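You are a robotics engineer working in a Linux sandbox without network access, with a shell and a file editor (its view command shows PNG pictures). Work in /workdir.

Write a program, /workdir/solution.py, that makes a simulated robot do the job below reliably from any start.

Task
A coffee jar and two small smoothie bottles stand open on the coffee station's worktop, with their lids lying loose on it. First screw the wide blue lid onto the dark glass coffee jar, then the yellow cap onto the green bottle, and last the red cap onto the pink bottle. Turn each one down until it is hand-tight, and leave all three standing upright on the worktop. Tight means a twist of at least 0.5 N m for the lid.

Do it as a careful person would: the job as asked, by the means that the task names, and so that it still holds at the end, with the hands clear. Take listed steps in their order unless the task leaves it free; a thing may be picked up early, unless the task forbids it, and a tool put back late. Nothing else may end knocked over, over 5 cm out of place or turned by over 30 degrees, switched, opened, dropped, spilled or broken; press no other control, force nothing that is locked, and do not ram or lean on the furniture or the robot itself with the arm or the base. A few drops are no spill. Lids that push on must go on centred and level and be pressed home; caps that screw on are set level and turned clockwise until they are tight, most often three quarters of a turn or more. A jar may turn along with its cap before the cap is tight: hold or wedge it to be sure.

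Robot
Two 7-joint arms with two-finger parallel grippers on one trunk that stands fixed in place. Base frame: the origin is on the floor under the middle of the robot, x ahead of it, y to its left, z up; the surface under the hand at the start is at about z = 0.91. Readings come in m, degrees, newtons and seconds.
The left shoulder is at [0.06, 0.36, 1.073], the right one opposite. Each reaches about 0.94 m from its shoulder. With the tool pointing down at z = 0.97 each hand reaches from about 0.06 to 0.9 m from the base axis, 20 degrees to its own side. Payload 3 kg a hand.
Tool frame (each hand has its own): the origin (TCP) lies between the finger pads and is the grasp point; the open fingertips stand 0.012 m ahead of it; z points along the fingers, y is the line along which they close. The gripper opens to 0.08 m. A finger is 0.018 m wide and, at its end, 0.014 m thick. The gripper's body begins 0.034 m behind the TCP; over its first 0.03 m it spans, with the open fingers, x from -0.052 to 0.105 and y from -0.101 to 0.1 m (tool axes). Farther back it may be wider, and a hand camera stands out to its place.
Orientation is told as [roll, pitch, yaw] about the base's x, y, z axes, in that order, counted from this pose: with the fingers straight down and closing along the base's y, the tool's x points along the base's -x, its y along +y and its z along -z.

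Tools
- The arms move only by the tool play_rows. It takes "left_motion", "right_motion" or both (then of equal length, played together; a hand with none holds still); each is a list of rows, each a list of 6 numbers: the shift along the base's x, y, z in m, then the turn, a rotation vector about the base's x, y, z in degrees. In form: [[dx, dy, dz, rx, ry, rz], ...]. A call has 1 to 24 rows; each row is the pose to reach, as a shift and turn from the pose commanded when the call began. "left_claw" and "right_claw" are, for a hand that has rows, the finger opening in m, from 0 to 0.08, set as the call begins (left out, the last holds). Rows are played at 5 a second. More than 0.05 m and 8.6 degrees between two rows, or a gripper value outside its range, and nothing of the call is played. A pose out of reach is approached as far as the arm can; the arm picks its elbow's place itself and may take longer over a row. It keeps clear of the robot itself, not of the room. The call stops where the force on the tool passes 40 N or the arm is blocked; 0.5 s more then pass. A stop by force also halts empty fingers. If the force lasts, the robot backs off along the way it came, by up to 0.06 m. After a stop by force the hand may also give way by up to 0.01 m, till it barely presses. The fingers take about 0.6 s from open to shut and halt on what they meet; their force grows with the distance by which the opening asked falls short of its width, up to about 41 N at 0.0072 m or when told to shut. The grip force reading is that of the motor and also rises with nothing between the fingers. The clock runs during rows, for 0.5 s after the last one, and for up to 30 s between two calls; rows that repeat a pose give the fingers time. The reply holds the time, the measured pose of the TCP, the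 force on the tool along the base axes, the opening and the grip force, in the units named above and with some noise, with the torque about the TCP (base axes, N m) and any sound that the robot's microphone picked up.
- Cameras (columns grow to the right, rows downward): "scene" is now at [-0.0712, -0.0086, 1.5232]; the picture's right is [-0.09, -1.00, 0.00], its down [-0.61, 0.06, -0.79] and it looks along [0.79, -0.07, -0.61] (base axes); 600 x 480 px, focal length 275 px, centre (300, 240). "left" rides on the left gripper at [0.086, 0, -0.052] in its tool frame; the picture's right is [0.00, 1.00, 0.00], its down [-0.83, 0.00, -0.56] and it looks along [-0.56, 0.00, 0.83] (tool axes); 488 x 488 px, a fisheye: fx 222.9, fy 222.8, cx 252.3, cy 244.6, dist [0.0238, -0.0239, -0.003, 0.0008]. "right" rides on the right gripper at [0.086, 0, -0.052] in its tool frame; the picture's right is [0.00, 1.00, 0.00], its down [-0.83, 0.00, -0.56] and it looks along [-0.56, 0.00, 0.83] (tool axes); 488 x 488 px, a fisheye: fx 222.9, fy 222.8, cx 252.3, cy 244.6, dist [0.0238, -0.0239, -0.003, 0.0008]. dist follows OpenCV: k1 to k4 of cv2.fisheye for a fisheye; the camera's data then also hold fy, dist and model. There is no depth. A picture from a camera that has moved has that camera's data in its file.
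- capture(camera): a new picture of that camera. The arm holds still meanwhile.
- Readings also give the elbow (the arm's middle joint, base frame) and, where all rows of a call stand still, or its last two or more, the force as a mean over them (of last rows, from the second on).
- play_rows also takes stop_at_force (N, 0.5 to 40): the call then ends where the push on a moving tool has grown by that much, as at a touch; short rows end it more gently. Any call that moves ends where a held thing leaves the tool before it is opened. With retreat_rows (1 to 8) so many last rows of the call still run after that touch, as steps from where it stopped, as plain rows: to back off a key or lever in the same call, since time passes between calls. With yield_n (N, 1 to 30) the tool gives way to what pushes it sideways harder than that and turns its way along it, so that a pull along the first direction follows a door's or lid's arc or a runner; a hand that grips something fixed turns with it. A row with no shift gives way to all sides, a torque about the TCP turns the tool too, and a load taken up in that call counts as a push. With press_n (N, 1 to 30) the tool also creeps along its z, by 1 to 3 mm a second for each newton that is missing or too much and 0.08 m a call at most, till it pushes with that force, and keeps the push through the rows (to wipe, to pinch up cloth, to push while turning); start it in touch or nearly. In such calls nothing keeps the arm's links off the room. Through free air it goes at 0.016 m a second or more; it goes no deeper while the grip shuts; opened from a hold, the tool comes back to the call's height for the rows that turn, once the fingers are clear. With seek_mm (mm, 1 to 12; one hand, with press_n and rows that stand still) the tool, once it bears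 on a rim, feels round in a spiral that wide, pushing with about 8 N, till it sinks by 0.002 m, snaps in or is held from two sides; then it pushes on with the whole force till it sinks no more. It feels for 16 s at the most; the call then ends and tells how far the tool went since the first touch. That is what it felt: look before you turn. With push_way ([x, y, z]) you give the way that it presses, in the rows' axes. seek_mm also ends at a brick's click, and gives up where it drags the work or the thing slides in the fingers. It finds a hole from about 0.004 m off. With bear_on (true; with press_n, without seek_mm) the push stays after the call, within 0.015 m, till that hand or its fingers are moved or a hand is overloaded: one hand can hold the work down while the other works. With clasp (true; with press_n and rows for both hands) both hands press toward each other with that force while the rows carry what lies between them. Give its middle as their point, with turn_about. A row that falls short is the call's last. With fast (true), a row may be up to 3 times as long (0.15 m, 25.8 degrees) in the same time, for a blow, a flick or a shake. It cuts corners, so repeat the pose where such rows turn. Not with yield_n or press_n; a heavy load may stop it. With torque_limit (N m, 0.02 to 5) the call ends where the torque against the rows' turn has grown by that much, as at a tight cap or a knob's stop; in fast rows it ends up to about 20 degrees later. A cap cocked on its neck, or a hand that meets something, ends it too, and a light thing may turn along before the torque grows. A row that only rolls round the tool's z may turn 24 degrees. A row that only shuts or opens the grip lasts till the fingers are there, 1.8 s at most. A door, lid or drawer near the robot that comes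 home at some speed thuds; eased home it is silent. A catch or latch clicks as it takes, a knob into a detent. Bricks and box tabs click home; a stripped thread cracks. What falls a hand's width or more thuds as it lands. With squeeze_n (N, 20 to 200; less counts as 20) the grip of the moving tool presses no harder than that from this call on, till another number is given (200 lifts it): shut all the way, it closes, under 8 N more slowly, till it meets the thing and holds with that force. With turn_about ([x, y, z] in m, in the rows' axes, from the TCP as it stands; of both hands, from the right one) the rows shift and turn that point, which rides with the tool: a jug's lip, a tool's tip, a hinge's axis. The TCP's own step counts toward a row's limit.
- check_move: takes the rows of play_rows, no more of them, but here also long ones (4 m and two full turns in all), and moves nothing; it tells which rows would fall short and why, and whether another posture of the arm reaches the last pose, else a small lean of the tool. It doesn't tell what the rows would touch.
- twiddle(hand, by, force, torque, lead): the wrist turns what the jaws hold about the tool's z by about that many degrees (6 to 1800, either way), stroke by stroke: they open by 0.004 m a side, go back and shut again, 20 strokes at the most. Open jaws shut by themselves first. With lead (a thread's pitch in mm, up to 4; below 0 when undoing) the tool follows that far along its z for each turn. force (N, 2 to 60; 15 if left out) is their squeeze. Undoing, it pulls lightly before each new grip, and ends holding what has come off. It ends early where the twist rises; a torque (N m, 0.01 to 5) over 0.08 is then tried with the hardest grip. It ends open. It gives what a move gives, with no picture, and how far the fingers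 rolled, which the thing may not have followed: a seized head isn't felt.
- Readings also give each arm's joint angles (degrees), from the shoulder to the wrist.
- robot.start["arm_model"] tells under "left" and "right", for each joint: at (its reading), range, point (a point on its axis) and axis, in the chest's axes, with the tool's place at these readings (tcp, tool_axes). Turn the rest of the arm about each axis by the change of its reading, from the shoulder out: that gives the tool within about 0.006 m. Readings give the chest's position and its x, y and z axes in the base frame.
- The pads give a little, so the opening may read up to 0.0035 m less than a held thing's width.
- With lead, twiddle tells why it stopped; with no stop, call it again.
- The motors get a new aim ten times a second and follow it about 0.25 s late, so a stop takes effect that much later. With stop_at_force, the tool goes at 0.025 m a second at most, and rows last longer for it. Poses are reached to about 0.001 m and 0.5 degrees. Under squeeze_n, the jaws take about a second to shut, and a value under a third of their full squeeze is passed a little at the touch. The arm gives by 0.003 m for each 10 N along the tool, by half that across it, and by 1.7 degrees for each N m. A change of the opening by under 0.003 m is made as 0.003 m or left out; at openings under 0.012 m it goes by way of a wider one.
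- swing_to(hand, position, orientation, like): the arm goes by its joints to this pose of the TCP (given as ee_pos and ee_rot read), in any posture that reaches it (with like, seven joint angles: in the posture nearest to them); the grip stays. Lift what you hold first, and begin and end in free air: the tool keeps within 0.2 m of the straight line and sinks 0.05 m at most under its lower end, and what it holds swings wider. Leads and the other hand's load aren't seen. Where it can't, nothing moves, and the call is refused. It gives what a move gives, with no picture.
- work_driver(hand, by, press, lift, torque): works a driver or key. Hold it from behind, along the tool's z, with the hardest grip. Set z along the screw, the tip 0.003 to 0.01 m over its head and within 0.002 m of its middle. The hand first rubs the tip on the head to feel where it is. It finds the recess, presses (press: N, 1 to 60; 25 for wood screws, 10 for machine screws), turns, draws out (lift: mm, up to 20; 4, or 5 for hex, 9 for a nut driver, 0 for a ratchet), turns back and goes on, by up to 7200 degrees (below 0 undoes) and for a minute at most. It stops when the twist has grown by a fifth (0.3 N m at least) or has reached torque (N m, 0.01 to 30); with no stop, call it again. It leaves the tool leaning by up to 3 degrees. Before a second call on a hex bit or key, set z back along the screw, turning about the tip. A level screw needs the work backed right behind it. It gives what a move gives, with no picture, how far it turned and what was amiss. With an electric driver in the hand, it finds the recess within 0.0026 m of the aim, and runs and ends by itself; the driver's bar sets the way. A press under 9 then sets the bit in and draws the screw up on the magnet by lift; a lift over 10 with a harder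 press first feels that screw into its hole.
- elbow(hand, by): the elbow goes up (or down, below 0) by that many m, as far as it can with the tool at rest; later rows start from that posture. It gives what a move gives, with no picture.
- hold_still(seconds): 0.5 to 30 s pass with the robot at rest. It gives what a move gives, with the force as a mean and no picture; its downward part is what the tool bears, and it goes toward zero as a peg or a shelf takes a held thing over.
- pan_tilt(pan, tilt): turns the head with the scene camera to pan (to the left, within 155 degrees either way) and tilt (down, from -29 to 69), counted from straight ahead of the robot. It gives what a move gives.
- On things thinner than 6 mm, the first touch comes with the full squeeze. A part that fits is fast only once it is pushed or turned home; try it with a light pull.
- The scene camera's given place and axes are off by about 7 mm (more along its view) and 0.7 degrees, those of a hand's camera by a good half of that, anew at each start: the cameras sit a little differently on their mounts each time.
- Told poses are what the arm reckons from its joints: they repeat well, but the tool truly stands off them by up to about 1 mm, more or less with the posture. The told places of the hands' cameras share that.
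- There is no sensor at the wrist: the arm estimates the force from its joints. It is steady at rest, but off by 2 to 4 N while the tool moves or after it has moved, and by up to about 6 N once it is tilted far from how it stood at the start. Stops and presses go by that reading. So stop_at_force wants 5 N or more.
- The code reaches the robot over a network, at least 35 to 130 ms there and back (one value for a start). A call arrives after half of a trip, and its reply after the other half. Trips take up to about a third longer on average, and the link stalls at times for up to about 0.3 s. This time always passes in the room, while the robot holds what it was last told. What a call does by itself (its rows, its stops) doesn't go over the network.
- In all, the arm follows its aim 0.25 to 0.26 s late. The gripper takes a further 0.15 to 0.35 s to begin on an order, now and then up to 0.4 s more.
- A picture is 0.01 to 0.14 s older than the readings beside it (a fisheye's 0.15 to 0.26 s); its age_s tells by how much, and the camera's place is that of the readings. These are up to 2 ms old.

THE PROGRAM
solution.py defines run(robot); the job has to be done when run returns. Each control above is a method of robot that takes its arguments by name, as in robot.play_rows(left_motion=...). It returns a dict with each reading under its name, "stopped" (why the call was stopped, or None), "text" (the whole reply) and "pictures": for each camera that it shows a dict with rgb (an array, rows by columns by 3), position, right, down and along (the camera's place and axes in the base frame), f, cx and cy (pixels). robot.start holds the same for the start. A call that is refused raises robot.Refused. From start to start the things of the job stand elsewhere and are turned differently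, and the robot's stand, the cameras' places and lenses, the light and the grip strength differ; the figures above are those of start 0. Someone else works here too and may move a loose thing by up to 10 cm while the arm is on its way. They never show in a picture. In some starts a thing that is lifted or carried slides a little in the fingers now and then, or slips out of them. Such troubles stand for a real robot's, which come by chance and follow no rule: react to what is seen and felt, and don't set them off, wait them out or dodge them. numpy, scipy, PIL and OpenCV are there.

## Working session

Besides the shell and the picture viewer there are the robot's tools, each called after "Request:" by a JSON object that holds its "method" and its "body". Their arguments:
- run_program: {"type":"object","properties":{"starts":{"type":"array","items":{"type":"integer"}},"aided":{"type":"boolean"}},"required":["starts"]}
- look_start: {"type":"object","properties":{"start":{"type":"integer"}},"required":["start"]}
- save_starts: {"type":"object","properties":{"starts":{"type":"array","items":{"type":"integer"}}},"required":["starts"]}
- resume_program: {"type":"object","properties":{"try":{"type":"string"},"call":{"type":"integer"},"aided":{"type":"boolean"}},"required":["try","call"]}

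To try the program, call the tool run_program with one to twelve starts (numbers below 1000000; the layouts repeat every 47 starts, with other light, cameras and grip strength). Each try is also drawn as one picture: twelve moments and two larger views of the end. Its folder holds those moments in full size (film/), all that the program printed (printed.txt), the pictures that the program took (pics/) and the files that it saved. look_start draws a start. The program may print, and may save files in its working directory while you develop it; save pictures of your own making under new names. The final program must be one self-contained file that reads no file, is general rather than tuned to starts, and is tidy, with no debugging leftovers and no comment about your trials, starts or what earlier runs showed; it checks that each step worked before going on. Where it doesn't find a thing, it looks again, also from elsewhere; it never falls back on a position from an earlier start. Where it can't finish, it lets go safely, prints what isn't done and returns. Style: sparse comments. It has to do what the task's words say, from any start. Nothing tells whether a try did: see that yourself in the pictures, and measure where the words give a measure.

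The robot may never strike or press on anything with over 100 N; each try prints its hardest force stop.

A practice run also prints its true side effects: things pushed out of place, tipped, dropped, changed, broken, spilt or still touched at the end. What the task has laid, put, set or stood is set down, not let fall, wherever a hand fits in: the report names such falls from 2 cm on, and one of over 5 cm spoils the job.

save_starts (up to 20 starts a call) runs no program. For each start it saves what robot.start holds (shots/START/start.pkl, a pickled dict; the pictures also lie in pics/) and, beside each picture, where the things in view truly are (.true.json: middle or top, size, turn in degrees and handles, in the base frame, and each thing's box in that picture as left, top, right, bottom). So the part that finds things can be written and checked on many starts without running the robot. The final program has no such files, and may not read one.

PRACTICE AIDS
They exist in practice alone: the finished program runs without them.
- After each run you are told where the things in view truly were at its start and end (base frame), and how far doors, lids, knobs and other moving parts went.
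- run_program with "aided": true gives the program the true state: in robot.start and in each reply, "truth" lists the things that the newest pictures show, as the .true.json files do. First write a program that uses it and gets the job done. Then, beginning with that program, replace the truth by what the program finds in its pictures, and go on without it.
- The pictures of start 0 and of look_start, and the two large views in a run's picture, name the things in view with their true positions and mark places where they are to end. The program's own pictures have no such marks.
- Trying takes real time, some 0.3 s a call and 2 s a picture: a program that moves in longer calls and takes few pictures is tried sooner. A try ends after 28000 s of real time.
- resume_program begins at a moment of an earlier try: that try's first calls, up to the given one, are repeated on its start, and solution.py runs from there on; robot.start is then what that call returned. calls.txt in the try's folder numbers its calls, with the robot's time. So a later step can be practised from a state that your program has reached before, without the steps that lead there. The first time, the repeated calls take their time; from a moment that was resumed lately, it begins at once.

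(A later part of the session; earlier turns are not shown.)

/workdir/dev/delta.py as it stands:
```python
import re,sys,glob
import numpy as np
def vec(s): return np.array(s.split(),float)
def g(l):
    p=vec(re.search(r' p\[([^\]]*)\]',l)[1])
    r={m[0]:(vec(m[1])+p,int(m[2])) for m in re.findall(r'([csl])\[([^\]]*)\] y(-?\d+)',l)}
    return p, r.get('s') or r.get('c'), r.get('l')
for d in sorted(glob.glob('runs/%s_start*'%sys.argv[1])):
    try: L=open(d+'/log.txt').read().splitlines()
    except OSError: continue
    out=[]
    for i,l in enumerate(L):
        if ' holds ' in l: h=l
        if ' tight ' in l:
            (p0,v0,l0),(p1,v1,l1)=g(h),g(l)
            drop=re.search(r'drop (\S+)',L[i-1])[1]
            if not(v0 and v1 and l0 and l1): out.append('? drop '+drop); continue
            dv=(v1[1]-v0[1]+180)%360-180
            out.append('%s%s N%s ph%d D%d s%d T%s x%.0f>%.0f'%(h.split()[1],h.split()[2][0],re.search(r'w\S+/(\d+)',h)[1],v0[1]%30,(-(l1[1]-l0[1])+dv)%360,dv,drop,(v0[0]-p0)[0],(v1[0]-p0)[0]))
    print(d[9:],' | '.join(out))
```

```bash
cd /workdir; cat dev/p_4job.py
```

```text
LIGHT, HARD = 22, 200
PITCH = 0.0045
STROKE = 55
ATTEMPTS = 10
# A cap in the hand, and the place and grip with which it can be laid down
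Load = namedtuple("Load", "cap xy rot")


def yaw_and_lean(rot):
    return np.degrees([np.arctan2(-rot[0, 1], rot[1, 1]), np.arccos(min(1, -rot[2, 2]))])


def facing(hand, roll):
    """Fingers level, pointing to the other hand's side."""
    return turn([0, roll, 0]) @ turn([-90 * hand.side, 0, 0]) @ TOOL_DOWN


def ensure(hand, stopped):
    if stopped:
        raise Setback(f"the {hand.name} hand was stopped: {stopped}")


class Job:
    def __init__(self, robot):
        readings = dict(robot.start)
        self.hands = [Hand(robot, readings, name) for name in SIDE]
        self.vessels = [Vessel("coffee jar", JARS, DARK, Cap("blue lid", LID, BLUE)),
                        Vessel("green bottle", BOTTLES, GREEN, Cap("yellow cap", CAP, YELLOW)),
                        Vessel("pink bottle", BOTTLES, PINK, Cap("red cap", CAP, RED))]
        self.eyes = Eyes(robot, self.hands, self.vessels)

    def planner(self):
        return Planner(self.hands, standing(self.vessels), self.eyes.hull, self.eyes.edge)

    def other(self, hand):
        return self.hands[hand is self.hands[0]]

    def travel(self, hand, xy, rot, claw=None, height=None):
        """Takes the hand over everything to above xy, along the front of the worktop."""
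        goal, front = above(xy, height or travel_height(rot)), self.eyes.edge + 0.13
        leave = above(hand.pos[:2], max(travel_height(hand.rot), hand.pos[2] - TOP))
        ends = [np.r_[min(point[0], front), point[1:]] if norm(xy - leave[:2]) > 0.03 else point for point in (leave, goal)]
        poses = [(leave, hand.rot)]
        if claw not in (None, hand.claw) and leave[2] > hand.pos[2] + 0.01:
            ensure(hand, hand.follow(poses))
        for point, angles in zip(np.linspace(*ends, 5), np.linspace(yaw_and_lean(hand.rot), yaw_and_lean(rot), 5)):
            attitude = downward(*angles)
            poses.append((above(point[:2], max(point[2] - TOP, travel_height(attitude))), attitude))
        ensure(hand, hand.follow([*poses, (goal, rot)], claw=claw))

    def park(self, hand):
        if norm(hand.pos - hand.rest) > 0.02:
            self.travel(hand, hand.rest[:2], TOOL_DOWN, OPEN, hand.rest[2] - TOP)
        hand.relax()

    def take(self, hand, thing, rot):
        """Grips the thing from above, where it is seen to be."""
        self.park(self.other(hand))
        self.travel(hand, thing.xy, rot, wide(thing.shape))
        height = grip_height(thing.shape, rot)
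        thing.xy = self.eyes.confirm(hand, thing)
        if isinstance(thing, Cap):
            if hand.feel(above(thing.xy, 0.06), rot, force=9):
                raise Setback(f"something is in the way over the {thing.name}")
            thing.xy = self.eyes.confirm(hand, thing)
        self.reach_round(hand, thing, above(thing.xy, height), rot)
        self.grasp(hand, thing, thing.shape.width, LIGHT if isinstance(thing, Cap) else HARD)
        self.T("took", hand, thing) #D

    @staticmethod
    def reach_round(hand, thing, place, rot):
        """Lowers the open fingers gently to their place."""
        if hand.pos[2] > place[2] + 0.025:
            hand.feel(place + 0.02 * UP, rot)
        hand.feel(place, rot, step=0.004)
        if hand.pos[2] > place[2] + 0.004:
            raise Setback(f"the fingers did not get down round the {thing.name}")
        hand.settle(place, rot)

    @staticmethod
    def grasp(hand, thing, width, squeeze):
        if abs(hand.grip(0, squeeze_n=squeeze) - width) > 0.004:
            print("   width", hand.width) #D
            raise Setback(f"the {thing.name} is not well between the fingers")

    def carry(self, carry):
        """Moves a thing just clear of the worktop, so that a slip does no harm; ends early if it drags."""
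        thing, hand, rot, path = carry
        self.take(hand, thing, rot)
        thing.xy, height, rest = hand.pos[:2], hand.pos[2] - TOP, hand.read("mean force")[2]
        if thing.home is None:
            thing.home = thing.xy
        hand.go(above(thing.xy, height + LIFT), rot)
        for xy in path[:1:-2][::-1]:
            stopped = hand.feel(above(xy, height + LIFT), rot, force=10)
            self.L("%.1f" % (hand.read("force")[2] - rest)) #D
            if stopped or isinstance(thing, Vessel) and hand.read("force")[2] > rest:
                self.T("carried DRAG " + str(stopped)[:90], hand, thing) #D
                hand.go(above(thing.xy, height + LIFT), rot, step=0.004)
                break
            thing.xy = xy
        hand.feel(above(thing.xy, height - 0.0005), rot, step=0.002)
        hand.grip(wide(thing.shape))
        self.T("carried", hand, thing) #D

    def arrange(self, vessel):
        """Brings the vessel to a place where both hands have room; returns the plan for that place."""
        for _ in range(40):
            plan, first = self.planner().next_step(vessel)
            if first is None and len(plan.carry.path) < 3:
                return plan
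            self.carry(first or plan.carry)
        raise Setback(f"the {vessel.name} does not get to a clear place")

    def lay_down(self, hand):
        """Lays the cap in the hand on the worktop."""
        cap, xy, rot = hand.load
        self.travel(hand, xy, rot)
        if not hand.feel(above(xy, 0.045), rot, force=9):
            hand.feel(above(xy, cap.shape.grip - 0.001), rot, step=0.003)
        cap.xy, hand.load = xy, None
        hand.grip(wide(cap.shape))

    def take_off(self, vessel):
        """Takes a cap that sits loose, and maybe askew, off its vessel."""
        cap, hand = vessel.cap, max(self.hands, key=lambda hand: hand.side * vessel.xy[1])
        self.park(self.other(hand))
        self.travel(hand, vessel.xy, TOOL_DOWN, OPEN)
        self.reach_round(hand, cap, above(vessel.xy, vessel.kind.open.tiers[-1][1] + 0.009), TOOL_DOWN)
        self.grasp(hand, cap, cap.shape.width + 0.001, LIGHT)
        hand.load = Load(cap, self.planner().resting_place(hand, cap), TOOL_DOWN)
        vessel.shape = vessel.kind.open
        hand.go(above(vessel.xy, 0.23), step=0.005)
        self.lay_down(hand)

    def turn_over(self, giver):
        """Passes the cap in the hand to the other one, which lays it down the other way up."""
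        cap, taker, across = giver.load.cap, self.other(giver), np.array([0, giver.side, 0])
        load = Load(cap, self.planner().resting_place(taker, cap), TOOL_DOWN)
        meeting = above([self.eyes.edge + 0.06, 0], 0.3)
        place, rot = meeting - (2 * cap.shape.grip - cap.height) * across, facing(taker, 90)
        self.travel(giver, (meeting + 0.1 * across)[:2], TOOL_DOWN, height=0.3)
        try:
            ensure(giver, giver.go(meeting, facing(giver, 0)))
            giver.settle(meeting, facing(giver, 0))
            ensure(taker, taker.follow([(place - 0.2 * across, TOOL_DOWN), (place - 0.05 * across, rot)], claw=OPEN))
            ensure(taker, taker.feel(place, rot, force=9))
            taker.settle(place, rot)
            self.grasp(taker, cap, cap.shape.width, LIGHT)
            giver.load, taker.load = None, load
        finally:
            for hand in (giver, taker) if taker.load else (taker, giver):
                away = np.array([0, 0.06 * hand.side, 0])
                if not hand.load:
                    hand.grip(OPEN)
                hand.follow([(hand.pos + away, hand.rot), (hand.pos + 2 * away, TOOL_DOWN)])
                if not hand.load:
                    self.park(hand)
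        self.lay_down(taker)

    def seat(self, hand, vessel, rim):
        """Tries the likeliest places over the rim, till the cap in the hand sinks onto the thread."""
        sink, offsets = vessel.kind.sink, square(0.005, 0.0002)[:, :2]
        chance = prior = np.exp(-0.5 * norm(offsets / [0.0014, 0.0011]) ** 2)
        # the first touch is off the middle: it tells the rim's height even if the cap has slid in the fingers
        xy = vessel.xy + [0, 0.004]
        hand.go(above(xy, hand.pos[2] - TOP), TOOL_DOWN)
        hand.feel(above(xy, rim + 0.004), TOOL_DOWN, force=6)
        for _ in range(40):
            over = max(rim, hand.pos[2] - TOP) + 0.0025
            hand.go(above(hand.pos[:2], over), TOOL_DOWN)
            hand.settle(above(xy, over), TOOL_DOWN)
            touched = hand.gripping and hand.feel(above(xy, rim - sink - 0.005), TOOL_DOWN, step=0.0015, force=6)
            height = hand.pos[2] - TOP
            self.T("hop %s %.1f" % ((hand.pos[:2] - vessel.xy) * 1000, 1000 * (height - rim)), hand, vessel) #D
            if not (touched and hand.gripping):
                break
            if height < rim - 0.6 * sink:
                return
            if height > rim + 0.002:
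                rim, chance = height, prior
            chance = chance * (1 - 0.97 * np.exp(-(norm(vessel.xy + offsets - hand.pos[:2]) / 0.001) ** 4))
            xy = vessel.xy + offsets[chance.argmax()]
        raise Setback(f"the {vessel.cap.name} did not go onto the {vessel.name}")

    def set_on(self, hand, vessel, rot):
        """Fetches the cap and sets it on the vessel's thread."""
        cap = vessel.cap
        self.take(hand, cap, rot)
        hand.load, rim = Load(cap, cap.xy, rot), vessel.height + hand.pos[2] - TOP
        if cap.upside_down:
            self.turn_over(hand)
            raise Setback(f"the {cap.name} lay upside down")
        self.travel(hand, vessel.xy, TOOL_DOWN)
        self.eyes.confirm(hand, vessel)
        self.T("over", hand, cap) #D
        self.seat(hand, vessel, rim)
        vessel.shape, hand.load = vessel.kind.shut, None
        hand.grip(wide(cap.shape))
        self.T("laid", hand, vessel) #D

    def hold(self, hand, vessel):
        """Grips the vessel from the front."""
        rot, front = level(0), np.array([self.eyes.edge - 0.06, vessel.xy[1]])
        place = above(vessel.xy - [vessel.kind.back, 0], HOLD_HEIGHT)
        ensure(hand, hand.swing(above(front, 0.3), rot, HOLDING_POSTURE) or hand.go(above(front, 0.18), rot, claw=OPEN))
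        self.eyes.confirm(hand, vessel)
        ensure(hand, hand.follow([(above(front, 0.09), rot), (above(front, HOLD_HEIGHT + 0.002), rot)])
               or hand.feel(place - [0.06, 0, -0.002], rot, force=9))
        hand.settle(place - [0.06, 0, 0], rot)
        ensure(hand, hand.feel(place, rot, step=0.004, force=8))
        hand.settle(place, rot)
        self.grasp(hand, vessel, vessel.kind.waist, HARD)
        self.T("holds", hand, vessel) #D

    def let_go(self, turner, holder, vessel):
        """Frees the holding hand while the other steadies the vessel. A finger that clings is drawn off sideways."""
        turner.go(turner.pos, TOOL_DOWN)
        self.grasp(turner, vessel.cap, vessel.cap.shape.width, LIGHT)
        place, rot, rest = holder.pos, holder.rot, holder.read("force")[1]
        holder.grip(OPEN)
        aside = np.array([0, np.copysign(1, rest - holder.read("force")[1]), 0])
        self.T("x opened pull %.1f" % (holder.read("force")[1] - rest), holder, vessel) #D
        for reach in (0.016, 0.022, 0.028, -0.016, -0.022, -0.028, 0.034, -0.034):
            if not holder.feel(place - [0.035, 0, 0], rot, step=0.004, force=8):
                turner.grip(wide(vessel.cap.shape))
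                return
            print("   CLING", reach, holder.read("force")) #D
            holder.go(place, rot)
            turner.grip(0, squeeze_n=HARD)
            holder.go(place + reach * aside, rot, step=0.004)
            self.T("x peeled", holder, vessel) #D
            holder.go(place, rot, step=0.004)
        turner.grip(OPEN)
        turner.go(turner.pos + 0.06 * UP, step=0.01)
        raise Stuck(f"the {vessel.name} clings to the {holder.name} hand")

    def back_out(self, hand):
        """Takes the holding hand back and up."""
        hand.grip(OPEN)
        front = np.array([self.eyes.edge - 0.06, hand.pos[1]])
        ensure(hand, hand.feel(np.r_[front, hand.pos[2] + 0.001], level(0), force=10) or hand.go(above(front, 0.18), level(0)))

    def stroke(self, turner, holder, vessel):
        """Turns the cap on by one stroke; true if the holding hand felt it come to its end."""
        rest, twists = holder.read("ft_torque")[2], np.zeros(1)
        turner.play([[0, 0, -0.0008, 0, 0, 0]])
        end, ended = vessel.turned + 2 * STROKE, False
        while vessel.turned < end and not ended:
            step = 10 if twists.max() < 0.25 else 3
            ensure(turner, turner.play([[0, 0, -PITCH * part / 360, 0, 0, -part] for part in (step / 2, step)]))
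            vessel.turned += step
            twists = np.append(twists, rest - holder.read("ft_torque")[2])
            # a stiff cap goes on a little under a firm twist, and a weak grip slips before the twist is hard
            ended = twists[-1] > 1.25 or (twists > 0.75).sum() >= 5 or (twists[:-14] > 0.5).any()
            self.L("%d:%.2f" % (vessel.turned, twists[-1])) #D
        loaded = holder.read("ft_torque")[2]
        turner.grip(wide(vessel.cap.shape))
        self.T("stroke drop %.2f" % (holder.read("ft_torque")[2] - loaded), turner, vessel.cap) #D
        return ended and twists.max() > 0.7 and holder.read("ft_torque")[2] - loaded > 0.4

    def tighten(self, turner, holder, vessel):
        """Turns the cap stroke by stroke till it is tight."""
        cap, height = vessel.cap, vessel.shape.grip + 0.003
        self.travel(turner, vessel.xy, downward(STROKE), wide(cap.shape))
        self.reach_round(turner, cap, above(vessel.xy, height), downward(STROKE))
        while vessel.turned < 900 and not vessel.tight:
            turner.settle(above(vessel.xy, height - PITCH * min(vessel.turned, 360) / 360), downward(STROKE))
            self.grasp(turner, cap, cap.shape.width, HARD)
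            vessel.tight = self.stroke(turner, holder, vessel)
        self.T("tight %.0f" % vessel.turned, turner, cap) #D
        if vessel.turned < 3 * STROKE:
            vessel.tight = False
            self.grasp(turner, cap, cap.shape.width, HARD)
            turner.go(turner.pos, downward(STROKE))
            turner.grip(wide(cap.shape))
        if not vessel.tight:
            vessel.turned = 0

    def locate(self, hand, vessel):
        self.travel(hand, vessel.xy, downward(45 * hand.side), OPEN)
        vessel.xy = self.eyes.confirm(hand, vessel)
        self.eyes.pinpoint(hand, vessel)
        self.T("pinpoint %s" % (1000 * vessel.xy).round(1), hand, vessel) #D

    def close(self, vessel):
        if vessel.capped and vessel.turned < 2 * STROKE:
            self.take_off(vessel)
        plan = self.arrange(vessel)
        turner, holder = plan.turner, plan.holder
        self.park(holder)
        if not vessel.capped:
            self.locate(turner, vessel)
            self.set_on(turner, vessel, downward(plan.yaw))
        self.locate(turner, vessel)
        self.park(turner)
        self.hold(holder, vessel)
        self.tighten(turner, holder, vessel)
        self.let_go(turner, holder, vessel)
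        self.park(turner)
        self.back_out(holder)
        if not vessel.tight:
            raise Setback(f"the {vessel.cap.name} does not run on its thread")
        self.eyes.confirm(holder, vessel)
        self.withdraw()

    def put_back(self):
        """Carries the vessels back to where they stood, as near as that is safe."""
        for _ in range(20):
            cost, carry = self.planner().homeward([vessel for vessel in self.vessels if vessel.home is not None])
            print("   home", round(cost), carry and (carry.thing.name, carry.path[-1].round(3), carry.thing.home.round(3))) #D
            if carry is None:
                break
            self.carry(carry)
            self.travel(carry.hand, carry.thing.xy, carry.rot)
            carry.thing.xy = self.eyes.confirm(carry.hand, carry.thing)
        self.withdraw()

    def withdraw(self):
        """Lays down or lets go what the hands have and takes them to their resting places, the upper one first."""
        for hand in sorted(self.hands, key=lambda hand: hand.rot[2, 2]):
            if hand.rot[2, 2] > -0.5:
                if hand.pos[2] < TOP + 0.15:
                    self.back_out(hand)
                self.swing_back(hand)
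            elif hand.load and hand.gripping:
                self.lay_down(hand)
            elif hand.claw == 0:
                hand.grip(min(OPEN, hand.width + 0.02))
            hand.load = None
            try:
                self.park(hand)
            except Setback:
                self.swing_back(hand)

    @staticmethod
    def swing_back(hand):
        hand.go(above(hand.pos[:2], 0.3))
        ensure(hand, hand.swing(hand.rest, TOOL_DOWN, RESTING_POSTURE))

    def left(self):
        return [vessel for vessel in self.vessels if not vessel.tight]


def run(robot):
    job = Job(robot)
    for _ in range(ATTEMPTS):
        try:
            job.withdraw()
            job.eyes.survey()
            while job.left():
                job.close(job.left()[0])
            job.put_back()
            return
        except (Setback, robot.Refused) as setback:
            print("Looking again:", setback)
        except Stuck as trouble:
            print("The hands are not clear:", trouble)
            break
    else:
        try:
            job.withdraw()
        except (Setback, robot.Refused) as setback:
            print("The hands are not clear:", setback)
    undone = [f"the {vessel.cap.name} on the {vessel.name}" for vessel in job.left()]
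    print("Not done:", ", ".join(undone) or "putting the vessels back")
```

```bash
cd /workdir; cat dev/x9.py; cat dev/cyc.py; for s in 31 35 36 40; do echo == $s; tail -n 6 runs/040_start$s/log.txt | cut -c1-400; tail -n 5 runs/040_start$s/printed.txt | cut -c1-300; done
```

```text
def _run(robot):
    key = int(robot.start['left_ee_pos'][0] * 1e4)
    job = Job(robot); jar = key % 3 == 0; v = job.vessels[0 if jar else 2]; rng = np.random.default_rng(key)
    class Done(Exception): pass
    hands = []
    real = job.let_go
    def first(turner, holder, vessel):
        hands[:] = turner, holder
        real(turner, holder, vessel)
        raise Done
    job.let_go = first
    for _ in range(4):
        try:
            job.withdraw(); job.eyes.survey(); job.close(v)
        except Setback as e: print('Looking again:', e)
        except Done: break
    u, h = hands
    def B():
        T = [t for t in robot.capture(camera=h.name)['truth'] if t['name'] == ('coffee jar' if jar else 'smoothie bottle') and norm(t['centre'][:2] - u.pos[:2]) < .04][0]
        return np.array(T['centre'][:2]), T['yaw'], T['tilt']
    z = v.shape.grip; spot = v.xy; W = wide(v.cap.shape)
    for n in range(40):
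        xy, yaw, tilt = B()
        if tilt > 2: print('TILTED'); break
        h.go(above(spot - [0.05, 0], HOLD_HEIGHT), level(0))
        u.settle(above(xy, z), downward(30)); u.grip(0, squeeze_n=HARD if jar else LIGHT)
        R = downward(rng.uniform(0, 30))
        u.follow([(above(xy, z + .003), u.rot), (above(spot, z + .003), R), (above(spot, z), R)], step=0.004); u.grip(W)
        xy, yaw, tilt = B()
        back = rng.choice([0.007, 0.009, 0.011] if jar else [0.006, 0.008, 0.010])
        h.settle(above(xy - [0.05, 0], HOLD_HEIGHT), level(0))
        h.go(above(xy - [back, 0], HOLD_HEIGHT), level(0), step=0.012)
        h.settle(above(xy - [back, 0] + rng.normal(0, 0.0005, 2), HOLD_HEIGHT), level(0))
        w0 = h.grip(0, squeeze_n=HARD); xy0, yaw0, _ = B(); p0 = h.pos
        u.settle(above(xy + rng.normal(0, 0.0008, 2), z), downward(STROKE)); u.grip(0, squeeze_n=HARD)
        v.turned = 0
        ok = job.stroke(u, h, v)
        xy1, yaw1, _ = B()
        print('CYC %d back %.0f ph %d slip %d w %.1f>%.1f x %.1f>%.1f turned %d ok %d N %.0f' % (n, back * 1000, yaw0 % 30, (yaw1 - yaw0 + 180) % 360 - 180, w0 * 1000, h.width * 1000, (xy0 - p0[:2])[0] * 1000, (xy1 - h.pos[:2])[0] * 1000, v.turned, ok, h.read('grasp_force')))
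        real(u, h, v)
        xy2, _, t2 = B(); print('AFTER', ((xy2 - xy1) * 1000).round(), t2)
    job.park(u); job.back_out(h); job.withdraw()
import re,sys,glob
rows=[]
for d in sorted(glob.glob('runs/%s_start*'%sys.argv[1])):
    L=open(d+'/log.txt').read().splitlines(); cur=None; n=0
    for i,l in enumerate(L):
        if l.startswith('CYC') or ' tight ' in l:
            cur=dict(d=d[14:],l=l if l.startswith('CYC') else 'FIRST '+l[:20],cl=0,pull=None,drop=re.search(r'drop (\S+)',L[i-1])[1] if 'drop' in L[i-1] else '?',after=None); rows.append(cur)
        elif cur and 'CLING' in l: cur['cl']+=1
        elif cur and 'opened pull' in l: cur['pull']=float(re.search(r'pull (\S+)',l)[1])
        elif cur and l.startswith('AFTER'): cur['after']=l[6:]
if __name__=='__main__':
    print(len(rows))
    for r in rows:
        if r['cl'] or abs(r['pull'] or 0)>4: print(r['d'],r['l'],'drop',r['drop'],'pull',r['pull'],'CL',r['cl'],r['after'])
    import collections
    for key,f in (('back',lambda l:l.split()[3]),('ph',lambda l:int(float(l.split()[5]))//3*3)):
        c=collections.defaultdict(lambda:[0,0])
        for r in rows:
            if r['l'].startswith('CYC'): k=f(r['l']); c[k][0]+=r['cl']>0; c[k][1]+=1
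        print(key,sorted(c.items()))
== 31
    ensure(turner, turner.play([[0, 0, -PITCH * part / 360, 0, 0, -part] for part in (step / 2, step)]))
    ~~~~~~^^^^^^^^^^^^^^^^^^^^^^^^^^^^^^^^^^^^^^^^^^^^^^^^^^^^^^^^^^^^^^^^^^^^^^^^^^^^^^^^^^^^^^^^^^^^^^
  File "solution.py", line 955, in ensure
    raise Setback(f"the {hand.name} hand was stopped: {stopped}")
<run_path>.Setback: the right hand was stopped: stopped in row 2 (left hand): the held thing left the tool; the commanded pose is now the measured one

CRASH Setback('the right hand was stopped: stopped in row 2 (left hand): the held thing left the tool; the commanded pose is now the measured one') [('run', 1340), ('_run', 1383), ('stroke', 1186), ('ensure', 955)]
== 35
AFTER [0 3] 2
10:0.71 13:1.13 16:1.58 1119 r blu stroke drop 2.11 p[625.2 -52.8 1068.7] F[0.9 0.1 0.7] w79.9/0 
CYC 14 back 7 ph 22 slip -10 w 73.3>72.2 x 6.5>7.9 turned 16 ok 1 N 38
1125 l cof x opened pull -2.5 p[620 -52.5 973.1] F[3.4 1.1 4] w79.9/0 c[8 1.5 18.9] y73 t0 l[8 1.5 90.9] y-157 t0
AFTER [0 -2] 3
TILTED
Looking again: the right hand was stopped: stopped in row 5 (right hand): the held thing left the tool; the commanded pose is now the measured one
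Looking again: the right hand was stopped: stopped in row 8 (right hand): the held thing left the tool; the commanded pose is now the measured one
== 36
    ensure(turner, turner.play([[0, 0, -PITCH * part / 360, 0, 0, -part] for part in (step / 2, step)]))
    ~~~~~~^^^^^^^^^^^^^^^^^^^^^^^^^^^^^^^^^^^^^^^^^^^^^^^^^^^^^^^^^^^^^^^^^^^^^^^^^^^^^^^^^^^^^^^^^^^^^^
  File "solution.py", line 955, in ensure
    raise Setback(f"the {hand.name} hand was stopped: {stopped}")
<run_path>.Setback: the left hand was stopped: stopped in row 2 (right hand): the held thing left the tool; the commanded pose is now the measured one

CRASH Setback('the left hand was stopped: stopped in row 2 (right hand): the held thing left the tool; the commanded pose is now the measured one') [('run', 1340), ('_run', 1383), ('stroke', 1186), ('ensure', 955)]
== 40
    ensure(turner, turner.play([[0, 0, -PITCH * part / 360, 0, 0, -part] for part in (step / 2, step)]))
    ~~~~~~^^^^^^^^^^^^^^^^^^^^^^^^^^^^^^^^^^^^^^^^^^^^^^^^^^^^^^^^^^^^^^^^^^^^^^^^^^^^^^^^^^^^^^^^^^^^^^
  File "solution.py", line 955, in ensure
    raise Setback(f"the {hand.name} hand was stopped: {stopped}")
<run_path>.Setback: the left hand was stopped: stopped in row 2 (right hand): the held thing left the tool; the commanded pose is now the measured one

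Looking again: the left hand was stopped: stopped in row 5 (left hand): the held thing left the tool; the commanded pose is now the measured one
CRASH Setback('the left hand was stopped: stopped in row 2 (right hand): the held thing left the tool; the commanded pose is now the measured one') [('run', 1340), ('_run', 1383), ('stroke', 1186), ('ensure', 955)]
```

```bash
cd /workdir; cat dev/p_0head.py; cat dev/d_log.py
```

```text
"""Screws the lid onto the coffee jar and the caps onto the two smoothie bottles.

Each vessel is brought to a clear spot near the worktop's front edge. There one hand sets the cap
on and turns it, while the other holds the vessel from the side and feels the twist. In the end the
vessels are put back where they stood.
"""
import copy
import itertools
import warnings
from collections import namedtuple

import cv2
import numpy as np
from scipy import sparse
from scipy.optimize import least_squares
from scipy.sparse.csgraph import dijkstra
from scipy.spatial.transform import Rotation

TOP = 0.91
OPEN = 0.08
SIDE = {"left": 1, "right": -1}
TOOL_DOWN = np.diag([-1.0, 1.0, -1.0])
UP = np.array([0.0, 0.0, 1.0])

# tiers: stacked cylinders (radius, top); grip: height of a grip from above; width: the opening there;
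# profile: (height, radius) from the bottom up
Shape = namedtuple("Shape", "tiers grip width profile")
JAR_BODY = ((0, 0.033), (0.006, 0.0365), (0.062, 0.0367), (0.085, 0.04), (0.11, 0.04), (0.131, 0.03))
BOTTLE_BODY = ((0, 0.025), (0.004, 0.028), (0.085, 0.028), (0.12, 0.018), (0.126, 0.017), (0.127, 0.02), (0.134, 0.02))
JAR = Shape(((0.040, 0.125), (0.031, 0.163)), 0.152, 0.060, (*JAR_BODY, (0.163, 0.03)))
BOTTLE = Shape(((0.028, 0.11), (0.021, 0.148)), 0.146, 0.034, (*BOTTLE_BODY, (0.135, 0.017), (0.148, 0.017)))
LID = Shape(((0.033, 0.026),), 0.018, 0.0652, ((0, 0.033), (0.026, 0.033)))
CAP = Shape(((0.0205, 0.015),), 0.0138, 0.0394, ((0, 0.0205), (0.015, 0.0205)))
SHUT_JAR = Shape(((0.040, 0.125), (0.033, 0.167)), 0.159, 0.0652, (*JAR_BODY, (0.14, 0.03), (0.141, 0.033), (0.167, 0.033)))
SHUT_BOTTLE = Shape(((0.028, 0.11), (0.021, 0.152)), 0.148, 0.0394, (*BOTTLE_BODY, (0.137, 0.0205), (0.152, 0.0205)))

# waist: the opening in the side grip; back: how far before the axis that grip is; sink: from the rim to the thread
Kind = namedtuple("Kind", "open shut waist back sink")
JARS = Kind(JAR, SHUT_JAR, 0.0734, 0.008, 0.0193)
BOTTLES = Kind(BOTTLE, SHUT_BOTTLE, 0.0526, 0.0085, 0.0083)

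# hue: in degrees, give or take spread; saturation: at least; brightness: at most, as a share of the worktop's
Tint = namedtuple("Tint", "hue spread saturation brightness")
DARK, GREEN, PINK = Tint(15, 16, 0.22, 0.68), Tint(75, 20, 0.4, 99), Tint(-4, 11, 0.4, 99)
BLUE, YELLOW, RED = Tint(220, 15, 0.4, 99), Tint(44, 10, 0.65, 99), Tint(2, 8, 0.65, 99)

HOLD_HEIGHT = 0.062
HOLDING_POSTURE = (25, 10, 22, 130, -125, 65, -30)
RESTING_POSTURE = (30, -10, 10, 110, 0, 80, 0)


class Setback(Exception):
    """A step did not work; the job goes on from a fresh look."""


class Stuck(Exception):
    """A hand cannot be taken away without harm."""


class Thing:
    def __init__(self, name, shape, tint):
        self.name, self.shape, self.tint, self.xy, self.home = name, shape, tint, None, None

    def at(self, xy):
        """A copy that stands there."""
        other = copy.copy(self)
        other.xy = xy
        return other

    @property
    def radius(self):
        return self.shape.tiers[0][0]

    @property
    def height(self):
        return self.shape.tiers[-1][1]


class Cap(Thing):
    upside_down = False


class Vessel(Thing):
    def __init__(self, name, kind, tint, cap):
        super().__init__(name, kind.open, tint)
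        self.kind, self.cap, self.turned, self.tight = kind, cap, 0, False

    @property
    def capped(self):
        return self.shape is self.kind.shut


def standing(vessels):
    """The vessels, and the caps that lie on the worktop."""
    return vessels + [vessel.cap for vessel in vessels if not vessel.capped]


def turn(vector):
    return cv2.Rodrigues(np.radians(np.asarray(vector, float)))[0]


def turn_between(start, end):
    return np.degrees(Rotation.from_matrix(end @ start.T).as_rotvec())


def downward(yaw, lean=0.0):
    """Fingers down; with lean they point that far away from the camera's side."""
    return turn([0, 0, yaw]) @ turn([0, -lean, 0]) @ TOOL_DOWN


def level(heading):
    """Fingers level along the heading, camera on top."""
    return downward(heading, 90) @ turn([0, 0, 180])


def unit(degrees):
    return np.stack([np.cos(np.radians(degrees)), np.sin(np.radians(degrees))], axis=-1)


def norm(vectors):
    return np.linalg.norm(vectors, axis=-1)


def above(xy, height):
    """Points at that height over the worktop."""
    xy = np.asarray(xy, float)
    return np.concatenate([xy, np.broadcast_to(TOP + height, xy.shape[:-1])[..., None]], axis=-1)


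def spanned(*ends):
    """Points on the edges of a convex body with rectangular ends (x from, x to, y from, y to, z)."""
    corners = np.array([(x, y, end[4]) for end in ends for x in end[:2] for y in end[2:4]])
    a, b = np.triu_indices(len(corners), 1)
    return np.linspace(corners[a], corners[b], 24).reshape(-1, 3)


def gripper(opening):
    """The gripper as convex parts in the tool frame."""
    inner = opening / 2
    finger = spanned((-0.009, 0.009, inner, inner + 0.014, 0.012), (-0.012, 0.012, inner, inner + 0.045, -0.034))
    body = spanned((-0.052, 0.105, -0.101, 0.101, -0.034), (-0.052, 0.105, -0.101, 0.101, -0.13))
    return [body, finger, finger * [1, -1, 1]]


class Chain:
    """Kinematics of one arm."""

    def __init__(self, start, name):
        model = start["arm_model"][name]
        chest = np.array(start["chest axes"], float).T
        origin = np.array(start["chest position"], float)
        self.zero = np.array(model["at"], float)
        self.limits = np.array(model["range"], float)
        self.points = np.array(model["point"]) @ chest.T + origin
        self.axes = np.array(model["axis"]) @ chest.T
        self.axes /= norm(self.axes)[:, None]
        self.tcp = chest @ model["tcp"] + origin
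        self.tool = chest @ np.array(model["tool_axes"]).T
        self.shoulder = self.points[0]

    def forward(self, joints):
        rot, shift, points, axes = np.eye(3), np.zeros(3), [], []
        for point, axis, angle in zip(self.points, self.axes, joints - self.zero):
            point, axis = rot @ point + shift, rot @ axis
            step = turn(axis * angle)
            rot, shift = step @ rot, step @ (shift - point) + point
            points.append(point)
            axes.append(axis)
        return rot @ self.tcp + shift, rot @ self.tool, np.array(points), np.array(axes)

    def inverse(self, pos, rot, seed, margin=8):
        joints = np.array(seed, float)
        for _ in range(80):
            tcp, tool, points, axes = self.forward(joints)
            error = np.r_[pos - tcp, 0.3 * cv2.Rodrigues(rot @ tool.T)[0].ravel()]
            if norm(error) < 5e-4:
                return joints
            jac = np.vstack([np.cross(axes, tcp - points).T, 0.3 * axes.T])
            step = np.degrees(jac.T @ np.linalg.solve(jac @ jac.T + 4e-4 * np.eye(6), error))
            joints = np.clip(joints + step * min(1, 15 / np.abs(step).max()),
                             self.limits[:, 0] + margin, self.limits[:, 1] - margin)
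        return None

    def slack(self, pos, rot):
        """How much farther the arm could stretch with the tool at these places."""
        to_flange = pos - 0.207 * rot[:, 2] - self.shoulder
        along = to_flange @ rot[:, 2]
        across = np.sqrt(np.maximum(norm(to_flange) ** 2 - along ** 2, 0))
        return 0.718 - np.hypot(along, across - 0.088)


class Hand:
    """One arm with its gripper; the readings are shared by both."""

    def __init__(self, robot, readings, name):
        self.robot, self.readings, self.name = robot, readings, name
        self.side, self.claw, self.load = SIDE[name], OPEN, None
        self.chain, self.rest = Chain(robot.start, name), above([0.45, 0.45 * self.side], 0.34)

    def read(self, what):
        return np.array(self.readings[f"{self.name}_{what}"], float)

    @property
    def pos(self):
        return self.read("ee_pos")

    @property
    def rot(self):
        return Rotation.from_euler("xyz", self.read("ee_rot"), degrees=True).as_matrix() @ TOOL_DOWN

    @property
    def width(self):
        return float(self.read("gripper_width"))

    @property
    def gripping(self):
        return self.claw == 0 and self.width > 0.02

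    def play(self, rows, claw=None, **options):
        options[f"{self.name}_motion"] = np.asarray(rows, float).tolist()
        if claw is not None:
            self.claw = options[f"{self.name}_claw"] = float(claw)
        self.readings.update(self.robot.play_rows(**options))
        return self.readings["stopped"]

    def follow(self, poses, step=0.035, claw=None, **options):
        """Goes through the poses on straight lines; returns why it was stopped, if it was."""
        rows, (pos, rot) = [], (self.pos, self.rot)
        for goal, attitude in poses:
            twist = turn_between(rot, attitude)
            count = max(1, int(np.ceil(max(norm(goal - pos) / step, norm(twist) / 7.5))))
            rows += [(pos + (goal - pos) * k / count, turn(twist * k / count) @ rot) for k in range(1, count + 1)]
            pos, rot = goal, attitude
        for part in np.array_split(np.arange(len(rows)), int(np.ceil(len(rows) / 22))):
            pos, rot, (goal, attitude) = self.pos, self.rot, rows[part[-1]]
            stopped = self.play([np.r_[rows[k][0] - pos, turn_between(rot, rows[k][1])] for k in part], claw, **options)
            if stopped:
                return stopped
            if norm(goal - self.pos) > 0.008 or norm(turn_between(self.rot, attitude)) > 4:
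                return "the arm fell short"
        return None

    def go(self, pos, rot=None, **options):
        return self.follow([(np.asarray(pos, float), self.rot if rot is None else rot)], **options)

    def feel(self, pos, rot=None, step=0.005, force=7):
        """A slow move that ends at a touch."""
        return self.go(pos, rot, step=step, stop_at_force=force)

    def settle(self, pos, rot):
        for _ in range(4):
            if norm(pos - self.pos) < 0.0004 and norm(turn_between(self.rot, rot)) < 0.3:
                break
            self.go(pos, rot)

    def grip(self, opening, **options):
        if self.play(np.zeros((4, 6)), opening, **options):
            self.play(np.zeros((4, 6)), opening, **options)
        return self.width

    def swing(self, pos, rot, seed):
        joints = self.chain.inverse(pos, rot, seed)
        if joints is None:
            raise Setback(f"the {self.name} arm has no posture for its next pose")
        with warnings.catch_warnings():
            warnings.simplefilter("ignore")
            angles = Rotation.from_matrix(rot @ TOOL_DOWN).as_euler("xyz", degrees=True)
        self.readings.update(self.robot.swing_to(hand=self.name, position=pos.tolist(), orientation=angles.tolist(),
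                                                 like=joints.tolist()))
        return self.readings["stopped"]

    def relax(self):
        """At the resting place, undoes the drift of the shoulder that long moves leave behind."""
        usual = self.chain.inverse(self.rest, TOOL_DOWN, RESTING_POSTURE)
        if abs(self.read("joint angles") - usual).max() > 30:
            self.swing(self.rest, TOOL_DOWN, RESTING_POSTURE)


import pickle
KINDS = ('lid', 'coffee jar', 'smoothie bottle')
def _T(self, tag, hand, thing):
    o = ''
    if 'truth' in hand.readings and TRUTH(tag):
        T = [t for t in hand.robot.capture(camera=hand.name).get('truth') or [] if t['name'] in KINDS]
        o = ' '.join('%s%s y%d t%d' % (t['name'][0], np.round(1000 * (t['centre'] - hand.pos), 1), t['yaw'], t['tilt']) for t in T if norm(t['centre'][:2] - hand.pos[:2]) < 0.03)
    print('%4.0f %s %s %s p%s F%s w%.1f/%.0f %s' % (hand.readings['t'], hand.name[0], thing.name[:3], tag, np.round(hand.pos * 1000, 1), hand.read('force'), hand.width * 1000, hand.read('grasp_force'), o))
Job.T = _T
TRUTH = lambda tag: tag.split()[0] in ('carried', 'pinpoint', 'over', 'laid', 'holds', 'tight', 'took', 'x')
np.set_printoptions(suppress=True, linewidth=200, formatter={'float': lambda v: '%g' % round(v, 4)})
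Job.L = lambda self, text: print(text, end=' ')
Eyes.L = lambda self, thing, *a: print('     eyes', self.count, thing.name[:3], (thing.xy * 1000).round(1), *[np.round(v, 2) if not isinstance(v, str) else v for v in a], '' if len(a) > 1 else 'second %.2f' % self.chart.second)
Eyes.count = -1
def _look(self, hand):
    hand.readings.update(self.robot.hold_still(seconds=0.5))
    r = self.robot.capture(camera=hand.name); pic = r['pictures'][hand.name]; self.count += 1
    rd = {k: v for k, v in hand.readings.items() if k not in ('pictures', 'arm_model', 'truth', 'text')}; rd['claw'] = hand.claw
    with open('looks.pkl', 'ab') as f:
        pickle.dump(dict(cam=hand.name, pic={**pic, 'rgb': cv2.imencode('.png', pic['rgb'])[1]}, truth=r.get('truth'), rd=rd, mount=self.mounts[hand].copy(), things=[(t.name, tuple(t.shape), t.xy) for t in standing(self.vessels)]), f)
    return View(pic, self.mounts[hand], hand)
Eyes.look = _look
_log, _print = open('log.txt', 'w'), print
def print(*a, **k):
    _print(*a, **k, file=_log, flush=True)
    if str(a[0]).startswith(('Looking again', 'Not done', 'The hands')): _print(' '.join(map(str, a))[:150])
_play = Hand.play
def play(self, rows, claw=None, **o):
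    r = _play(self, rows, claw, **o)
    if r and 'stop_at_force' not in o: print('   STOP', self.name, round(self.readings['t']), np.round(self.pos * 1000), r[:200], self.read('force'))
    return r
Hand.play = play
_run = run
def run(robot):
    import traceback, time
    try:
        _run(robot)
    except Exception as e:
        tb = traceback.extract_tb(e.__traceback__)
        print(traceback.format_exc())
        _print('CRASH', repr(e)[:200], [(f.name, f.lineno) for f in tb][-5:])
```

```bash
cd /workdir; for s in 31 36 40; do echo == $s; grep -n -B8 "STOP.*left the tool" runs/040_start$s/log.txt | tail -n 10 | cut -c1-330; done; grep -h CYC runs/040_start*/log.txt | awk '{print $4, $12}' | sed 's/>/ /' | awk '{d=$3-$2; n[$1]++; if (d>3) big[$1]++; if(d>mx[$1]) mx[$1]=d} END{for(k in n) print k, n[k], big[k]+0, mx[k]}'
```

```text
== 31
96-10:0.53 13:0.91 16:1.45  954 r blu stroke drop 1.42 p[626.2 -67.6 1068.2] F[1.1 0.9 -0.3] w79.8/0 
97-CYC 14 back 9 ph 25 slip -10 w 73.6>71.3 x 9.0>12.3 turned 16 ok 1 N 35
98- 960 l cof x opened pull 0.2 p[616.5 -65.6 972.7] F[2.2 0.3 4.7] w80.0/0 c[11.5 -1.4 19.3] y165 t0 l[10.5 -1.4 91.3] y-82 t0
99-AFTER [0 -2] 0
100-10:0.61 13:0.66 16:0.96 19:1.14 22:1.46  997 r blu stroke drop 1.56 p[623.3 -64.1 1069.6] F[0.2 0.4 0.4] w80.0/0 
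101-CYC 15 back 11 ph 20 slip -7 w 72.2>71.8 x 11.5>9.0 turned 22 ok 1 N 33
102-1003 l cof x opened pull -2.2 p[612.3 -65.4 973] F[1.6 -0.7 5.2] w80.0/0 c[9.7 0.4 19] y133 t0 l[9.7 0.4 91] y-114 t0
103-AFTER [1 0] 0
104:10:0.54 13:0.62 16:0.78 19:0.67 22:0.90 25:0.83 28:0.04 31:0.18 34:0.15 37:0.30    STOP right 1047 [627 -73 1068] stopped in row 2 (left hand): the held thing left the tool; the commanded pose is now the measured one [1.4 1.1 2.4]
== 36
71-10:0.66 13:0.76 16:0.72 19:0.61 22:0.46 25:0.51 28:0.63 31:0.76 34:0.91 37:1.02 40:1.07  790 l red stroke drop 1.34 p[680.7 23.4 1057.5] F[-0.5 0.7 2.2] w67.4/0 
72-CYC 9 back 10 ph 13 slip -6 w 51.8>52.6 x 10.3>11.3 turned 40 ok 1 N 32
73- 796 r pin x opened pull -0.2 p[670.8 24 972] F[-3.5 -3 1.6] w79.7/0 s[11.2 0 12] y-23 t1 l[12.2 -1 82] y-6 t1
74-AFTER [-1 1] 0
75-10:0.64 13:0.71 16:0.91 19:0.67 22:0.80 25:0.51 28:0.15 31:0.18 34:0.55 37:0.78 40:0.74 43:0.85 46:0.80  842 l red stroke drop 0.76 p[680.9 21.9 1056.9] F[-1.5 2.1 2.2] w67.5/0 
76-CYC 10 back 8 ph 5 slip -28 w 53.1>52.8 x 7.6>10.8 turned 46 ok 1 N 29
77- 847 r pin x opened pull 0.4 p[674.2 23.1 972] F[-4.1 -2.5 1.3] w79.8/0 s[10.8 -0.1 12] y-53 t1 l[10.8 -1.1 82] y-35 t1
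78-AFTER [-1 1] 0
79:10:0.69 13:0.82 16:0.68 19:0.90 22:0.73 25:0.25 28:0.50 31:0.38 34:0.47 37:0.45 40:0.67 43:-0.10    STOP left 889 [683 25 1056] stopped in row 2 (right hand): the held thing left the tool; the commanded pose is now the measured one [-1.4 -0.5 2]
== 40
--
147-10:0.64 13:0.56 16:0.65 19:0.61 22:0.73 25:0.69 28:0.64 31:0.58 34:0.51 37:0.65 40:0.57 43:0.44 46:0.39 49:0.72 52:0.79 1638 l red stroke drop 1.02 p[580.8 -74.3 1057.5] F[1.4 1 1.8] w67.5/0 
148-CYC 23 back 10 ph 10 slip 0 w 52.5>52.5 x 9.5>9.5 turned 52 ok 1 N 34
149-1644 r pin x opened pull 1.0 p[570.6 -74.2 972.1] F[2.3 -0.6 -0.7] w79.5/0 s[9.4 0.2 11.9] y-170 t0 l[9.4 0.2 81.9] y-93 t0
150-AFTER [0 0] 0
151-10:0.52 13:0.36 16:0.22 19:0.08 22:0.43 25:0.64 28:0.74 31:0.74 34:0.82 37:0.72 40:0.64 43:0.55 46:0.48 49:0.50 52:0.56 1692 l red stroke drop 0.77 p[582.7 -73.4 1057.8] F[2.1 0.5 1.4] w67.3/0 
152-CYC 24 back 8 ph 4 slip -24 w 53.6>52.8 x 7.3>8.5 turned 52 ok 1 N 32
153-1697 r pin x opened pull 0.3 p[574.6 -73.5 971.9] F[0.4 -0.4 -0.8] w79.8/0 s[8.4 0.5 12.1] y160 t0 l[8.4 0.5 82.1] y-123 t0
154-AFTER [0 0] 0
155:10:0.36 13:0.43 16:0.67 19:0.80 22:0.78 25:1.02    STOP left 1733 [583 -75 1057] stopped in row 2 (right hand): the held thing left the tool; the commanded pose is now the measured one [4.3 2.2 2.1]
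6 74 3 4.2
7 9 1 5.4
8 78 4 5.2
9 8 2 3.3
10 84 9 10.5
11 14 3 12.4
```

```bash
cd /workdir; grep -h CYC runs/040_start*/log.txt | awk '{split($12,a,">"); if (a[2]-a[1]>2.5 || a[2]-a[1]<-2.5 || $8>25 || $8<-25) print}' | head -60; python dev/delta.py 040 | head -30
```

```text
CYC 0 back 11 ph 7 slip -13 w 72.9>67.4 x 11.6>24.0 turned 22 ok 1 N 34
CYC 3 back 7 ph 29 slip -17 w 74.1>71.5 x 7.1>12.5 turned 28 ok 1 N 34
CYC 5 back 11 ph 3 slip -8 w 73.6>69.2 x 10.5>20.8 turned 25 ok 1 N 34
CYC 10 back 9 ph 28 slip -17 w 73.6>71.8 x 8.4>11.6 turned 31 ok 1 N 36
CYC 14 back 9 ph 25 slip -10 w 73.6>71.3 x 9.0>12.3 turned 16 ok 1 N 35
CYC 6 back 10 ph 1 slip -16 w 53.6>52.1 x 8.8>11.8 turned 28 ok 1 N 30
CYC 7 back 10 ph 4 slip -41 w 53.3>49.3 x 10.4>20.9 turned 52 ok 1 N 28
CYC 9 back 8 ph 5 slip -21 w 53.3>52.1 x 9.4>12.9 turned 34 ok 1 N 30
CYC 32 back 10 ph 28 slip -12 w 53.6>52.1 x 9.8>12.4 turned 22 ok 1 N 31
CYC 33 back 8 ph 26 slip -17 w 53.6>52.7 x 8.2>10.8 turned 22 ok 1 N 32
CYC 9 back 6 ph 27 slip -12 w 52.9>51.9 x 4.7>1.7 turned 31 ok 1 N 35
CYC 10 back 6 ph 28 slip -21 w 53.2>52.5 x 6.1>10.3 turned 28 ok 1 N 36
CYC 14 back 8 ph 29 slip -12 w 53.1>51.7 x 7.5>12.7 turned 25 ok 1 N 34
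CYC 25 back 10 ph 27 slip -12 w 52.9>51.7 x 10.6>13.7 turned 28 ok 1 N 34
CYC 2 back 11 ph 24 slip -7 w 72.9>71.8 x 10.8>14.7 turned 13 ok 1 N 37
CYC 8 back 6 ph 10 slip -27 w 52.6>52.2 x 6.0>6.2 turned 43 ok 1 N 31
CYC 10 back 8 ph 5 slip -28 w 53.1>52.8 x 7.6>10.8 turned 46 ok 1 N 29
CYC 1 back 10 ph 29 slip -26 w 53.5>52.9 x 10.0>13.0 turned 58 ok 1 N 30
CYC 9 back 10 ph 25 slip -21 w 53.3>52.7 x 9.7>12.8 turned 34 ok 1 N 30
CYC 13 back 10 ph 2 slip -17 w 53.5>52.0 x 10.3>13.5 turned 49 ok 1 N 27
CYC 19 back 10 ph 2 slip -18 w 53.5>52.0 x 9.7>13.8 turned 52 ok 1 N 27
CYC 12 back 10 ph 7 slip -10 w 52.6>49.0 x 9.6>20.1 turned 40 ok 1 N 39
CYC 15 back 6 ph 8 slip -23 w 53.0>52.2 x 7.2>3.9 turned 31 ok 1 N 38
CYC 18 back 10 ph 24 slip -8 w 53.1>52.0 x 9.4>12.7 turned 25 ok 1 N 36
CYC 36 back 6 ph 29 slip -17 w 53.4>52.3 x 6.4>10.5 turned 28 ok 1 N 36
CYC 0 back 10 ph 15 slip -20 w 52.1>51.0 x 9.3>17.6 turned 31 ok 1 N 30
CYC 5 back 8 ph 4 slip -19 w 53.6>52.4 x 9.6>12.8 turned 31 ok 1 N 30
CYC 14 back 10 ph 15 slip -17 w 52.1>51.1 x 10.5>17.1 turned 25 ok 1 N 30
CYC 18 back 6 ph 4 slip -21 w 53.6>52.4 x 5.4>9.3 turned 31 ok 1 N 30
start31 lc N35 ph6 D271 s-6 T2.00 x7>6
start32 rp N34 ph26 D270 s-11 T1.22 x7>8
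start33 rp N45 ph24 D270 s-8 T1.38 x8>8
start34 rp N40 ph26 D270 s-11 T1.24 x8>8
start35 lc N43 ph22 D270 s-9 T1.69 x8>8
start36 rp N32 ph14 D270 s-2 T1.33 x8>8
start37 rp N32 ph4 D264 s-1 T0.70 x9>8
start38 rp N42 ph19 D268 s-3 T0.85 x8>7
start40 rp N34 ph4 D270 s-4 T0.89 x8>6
```

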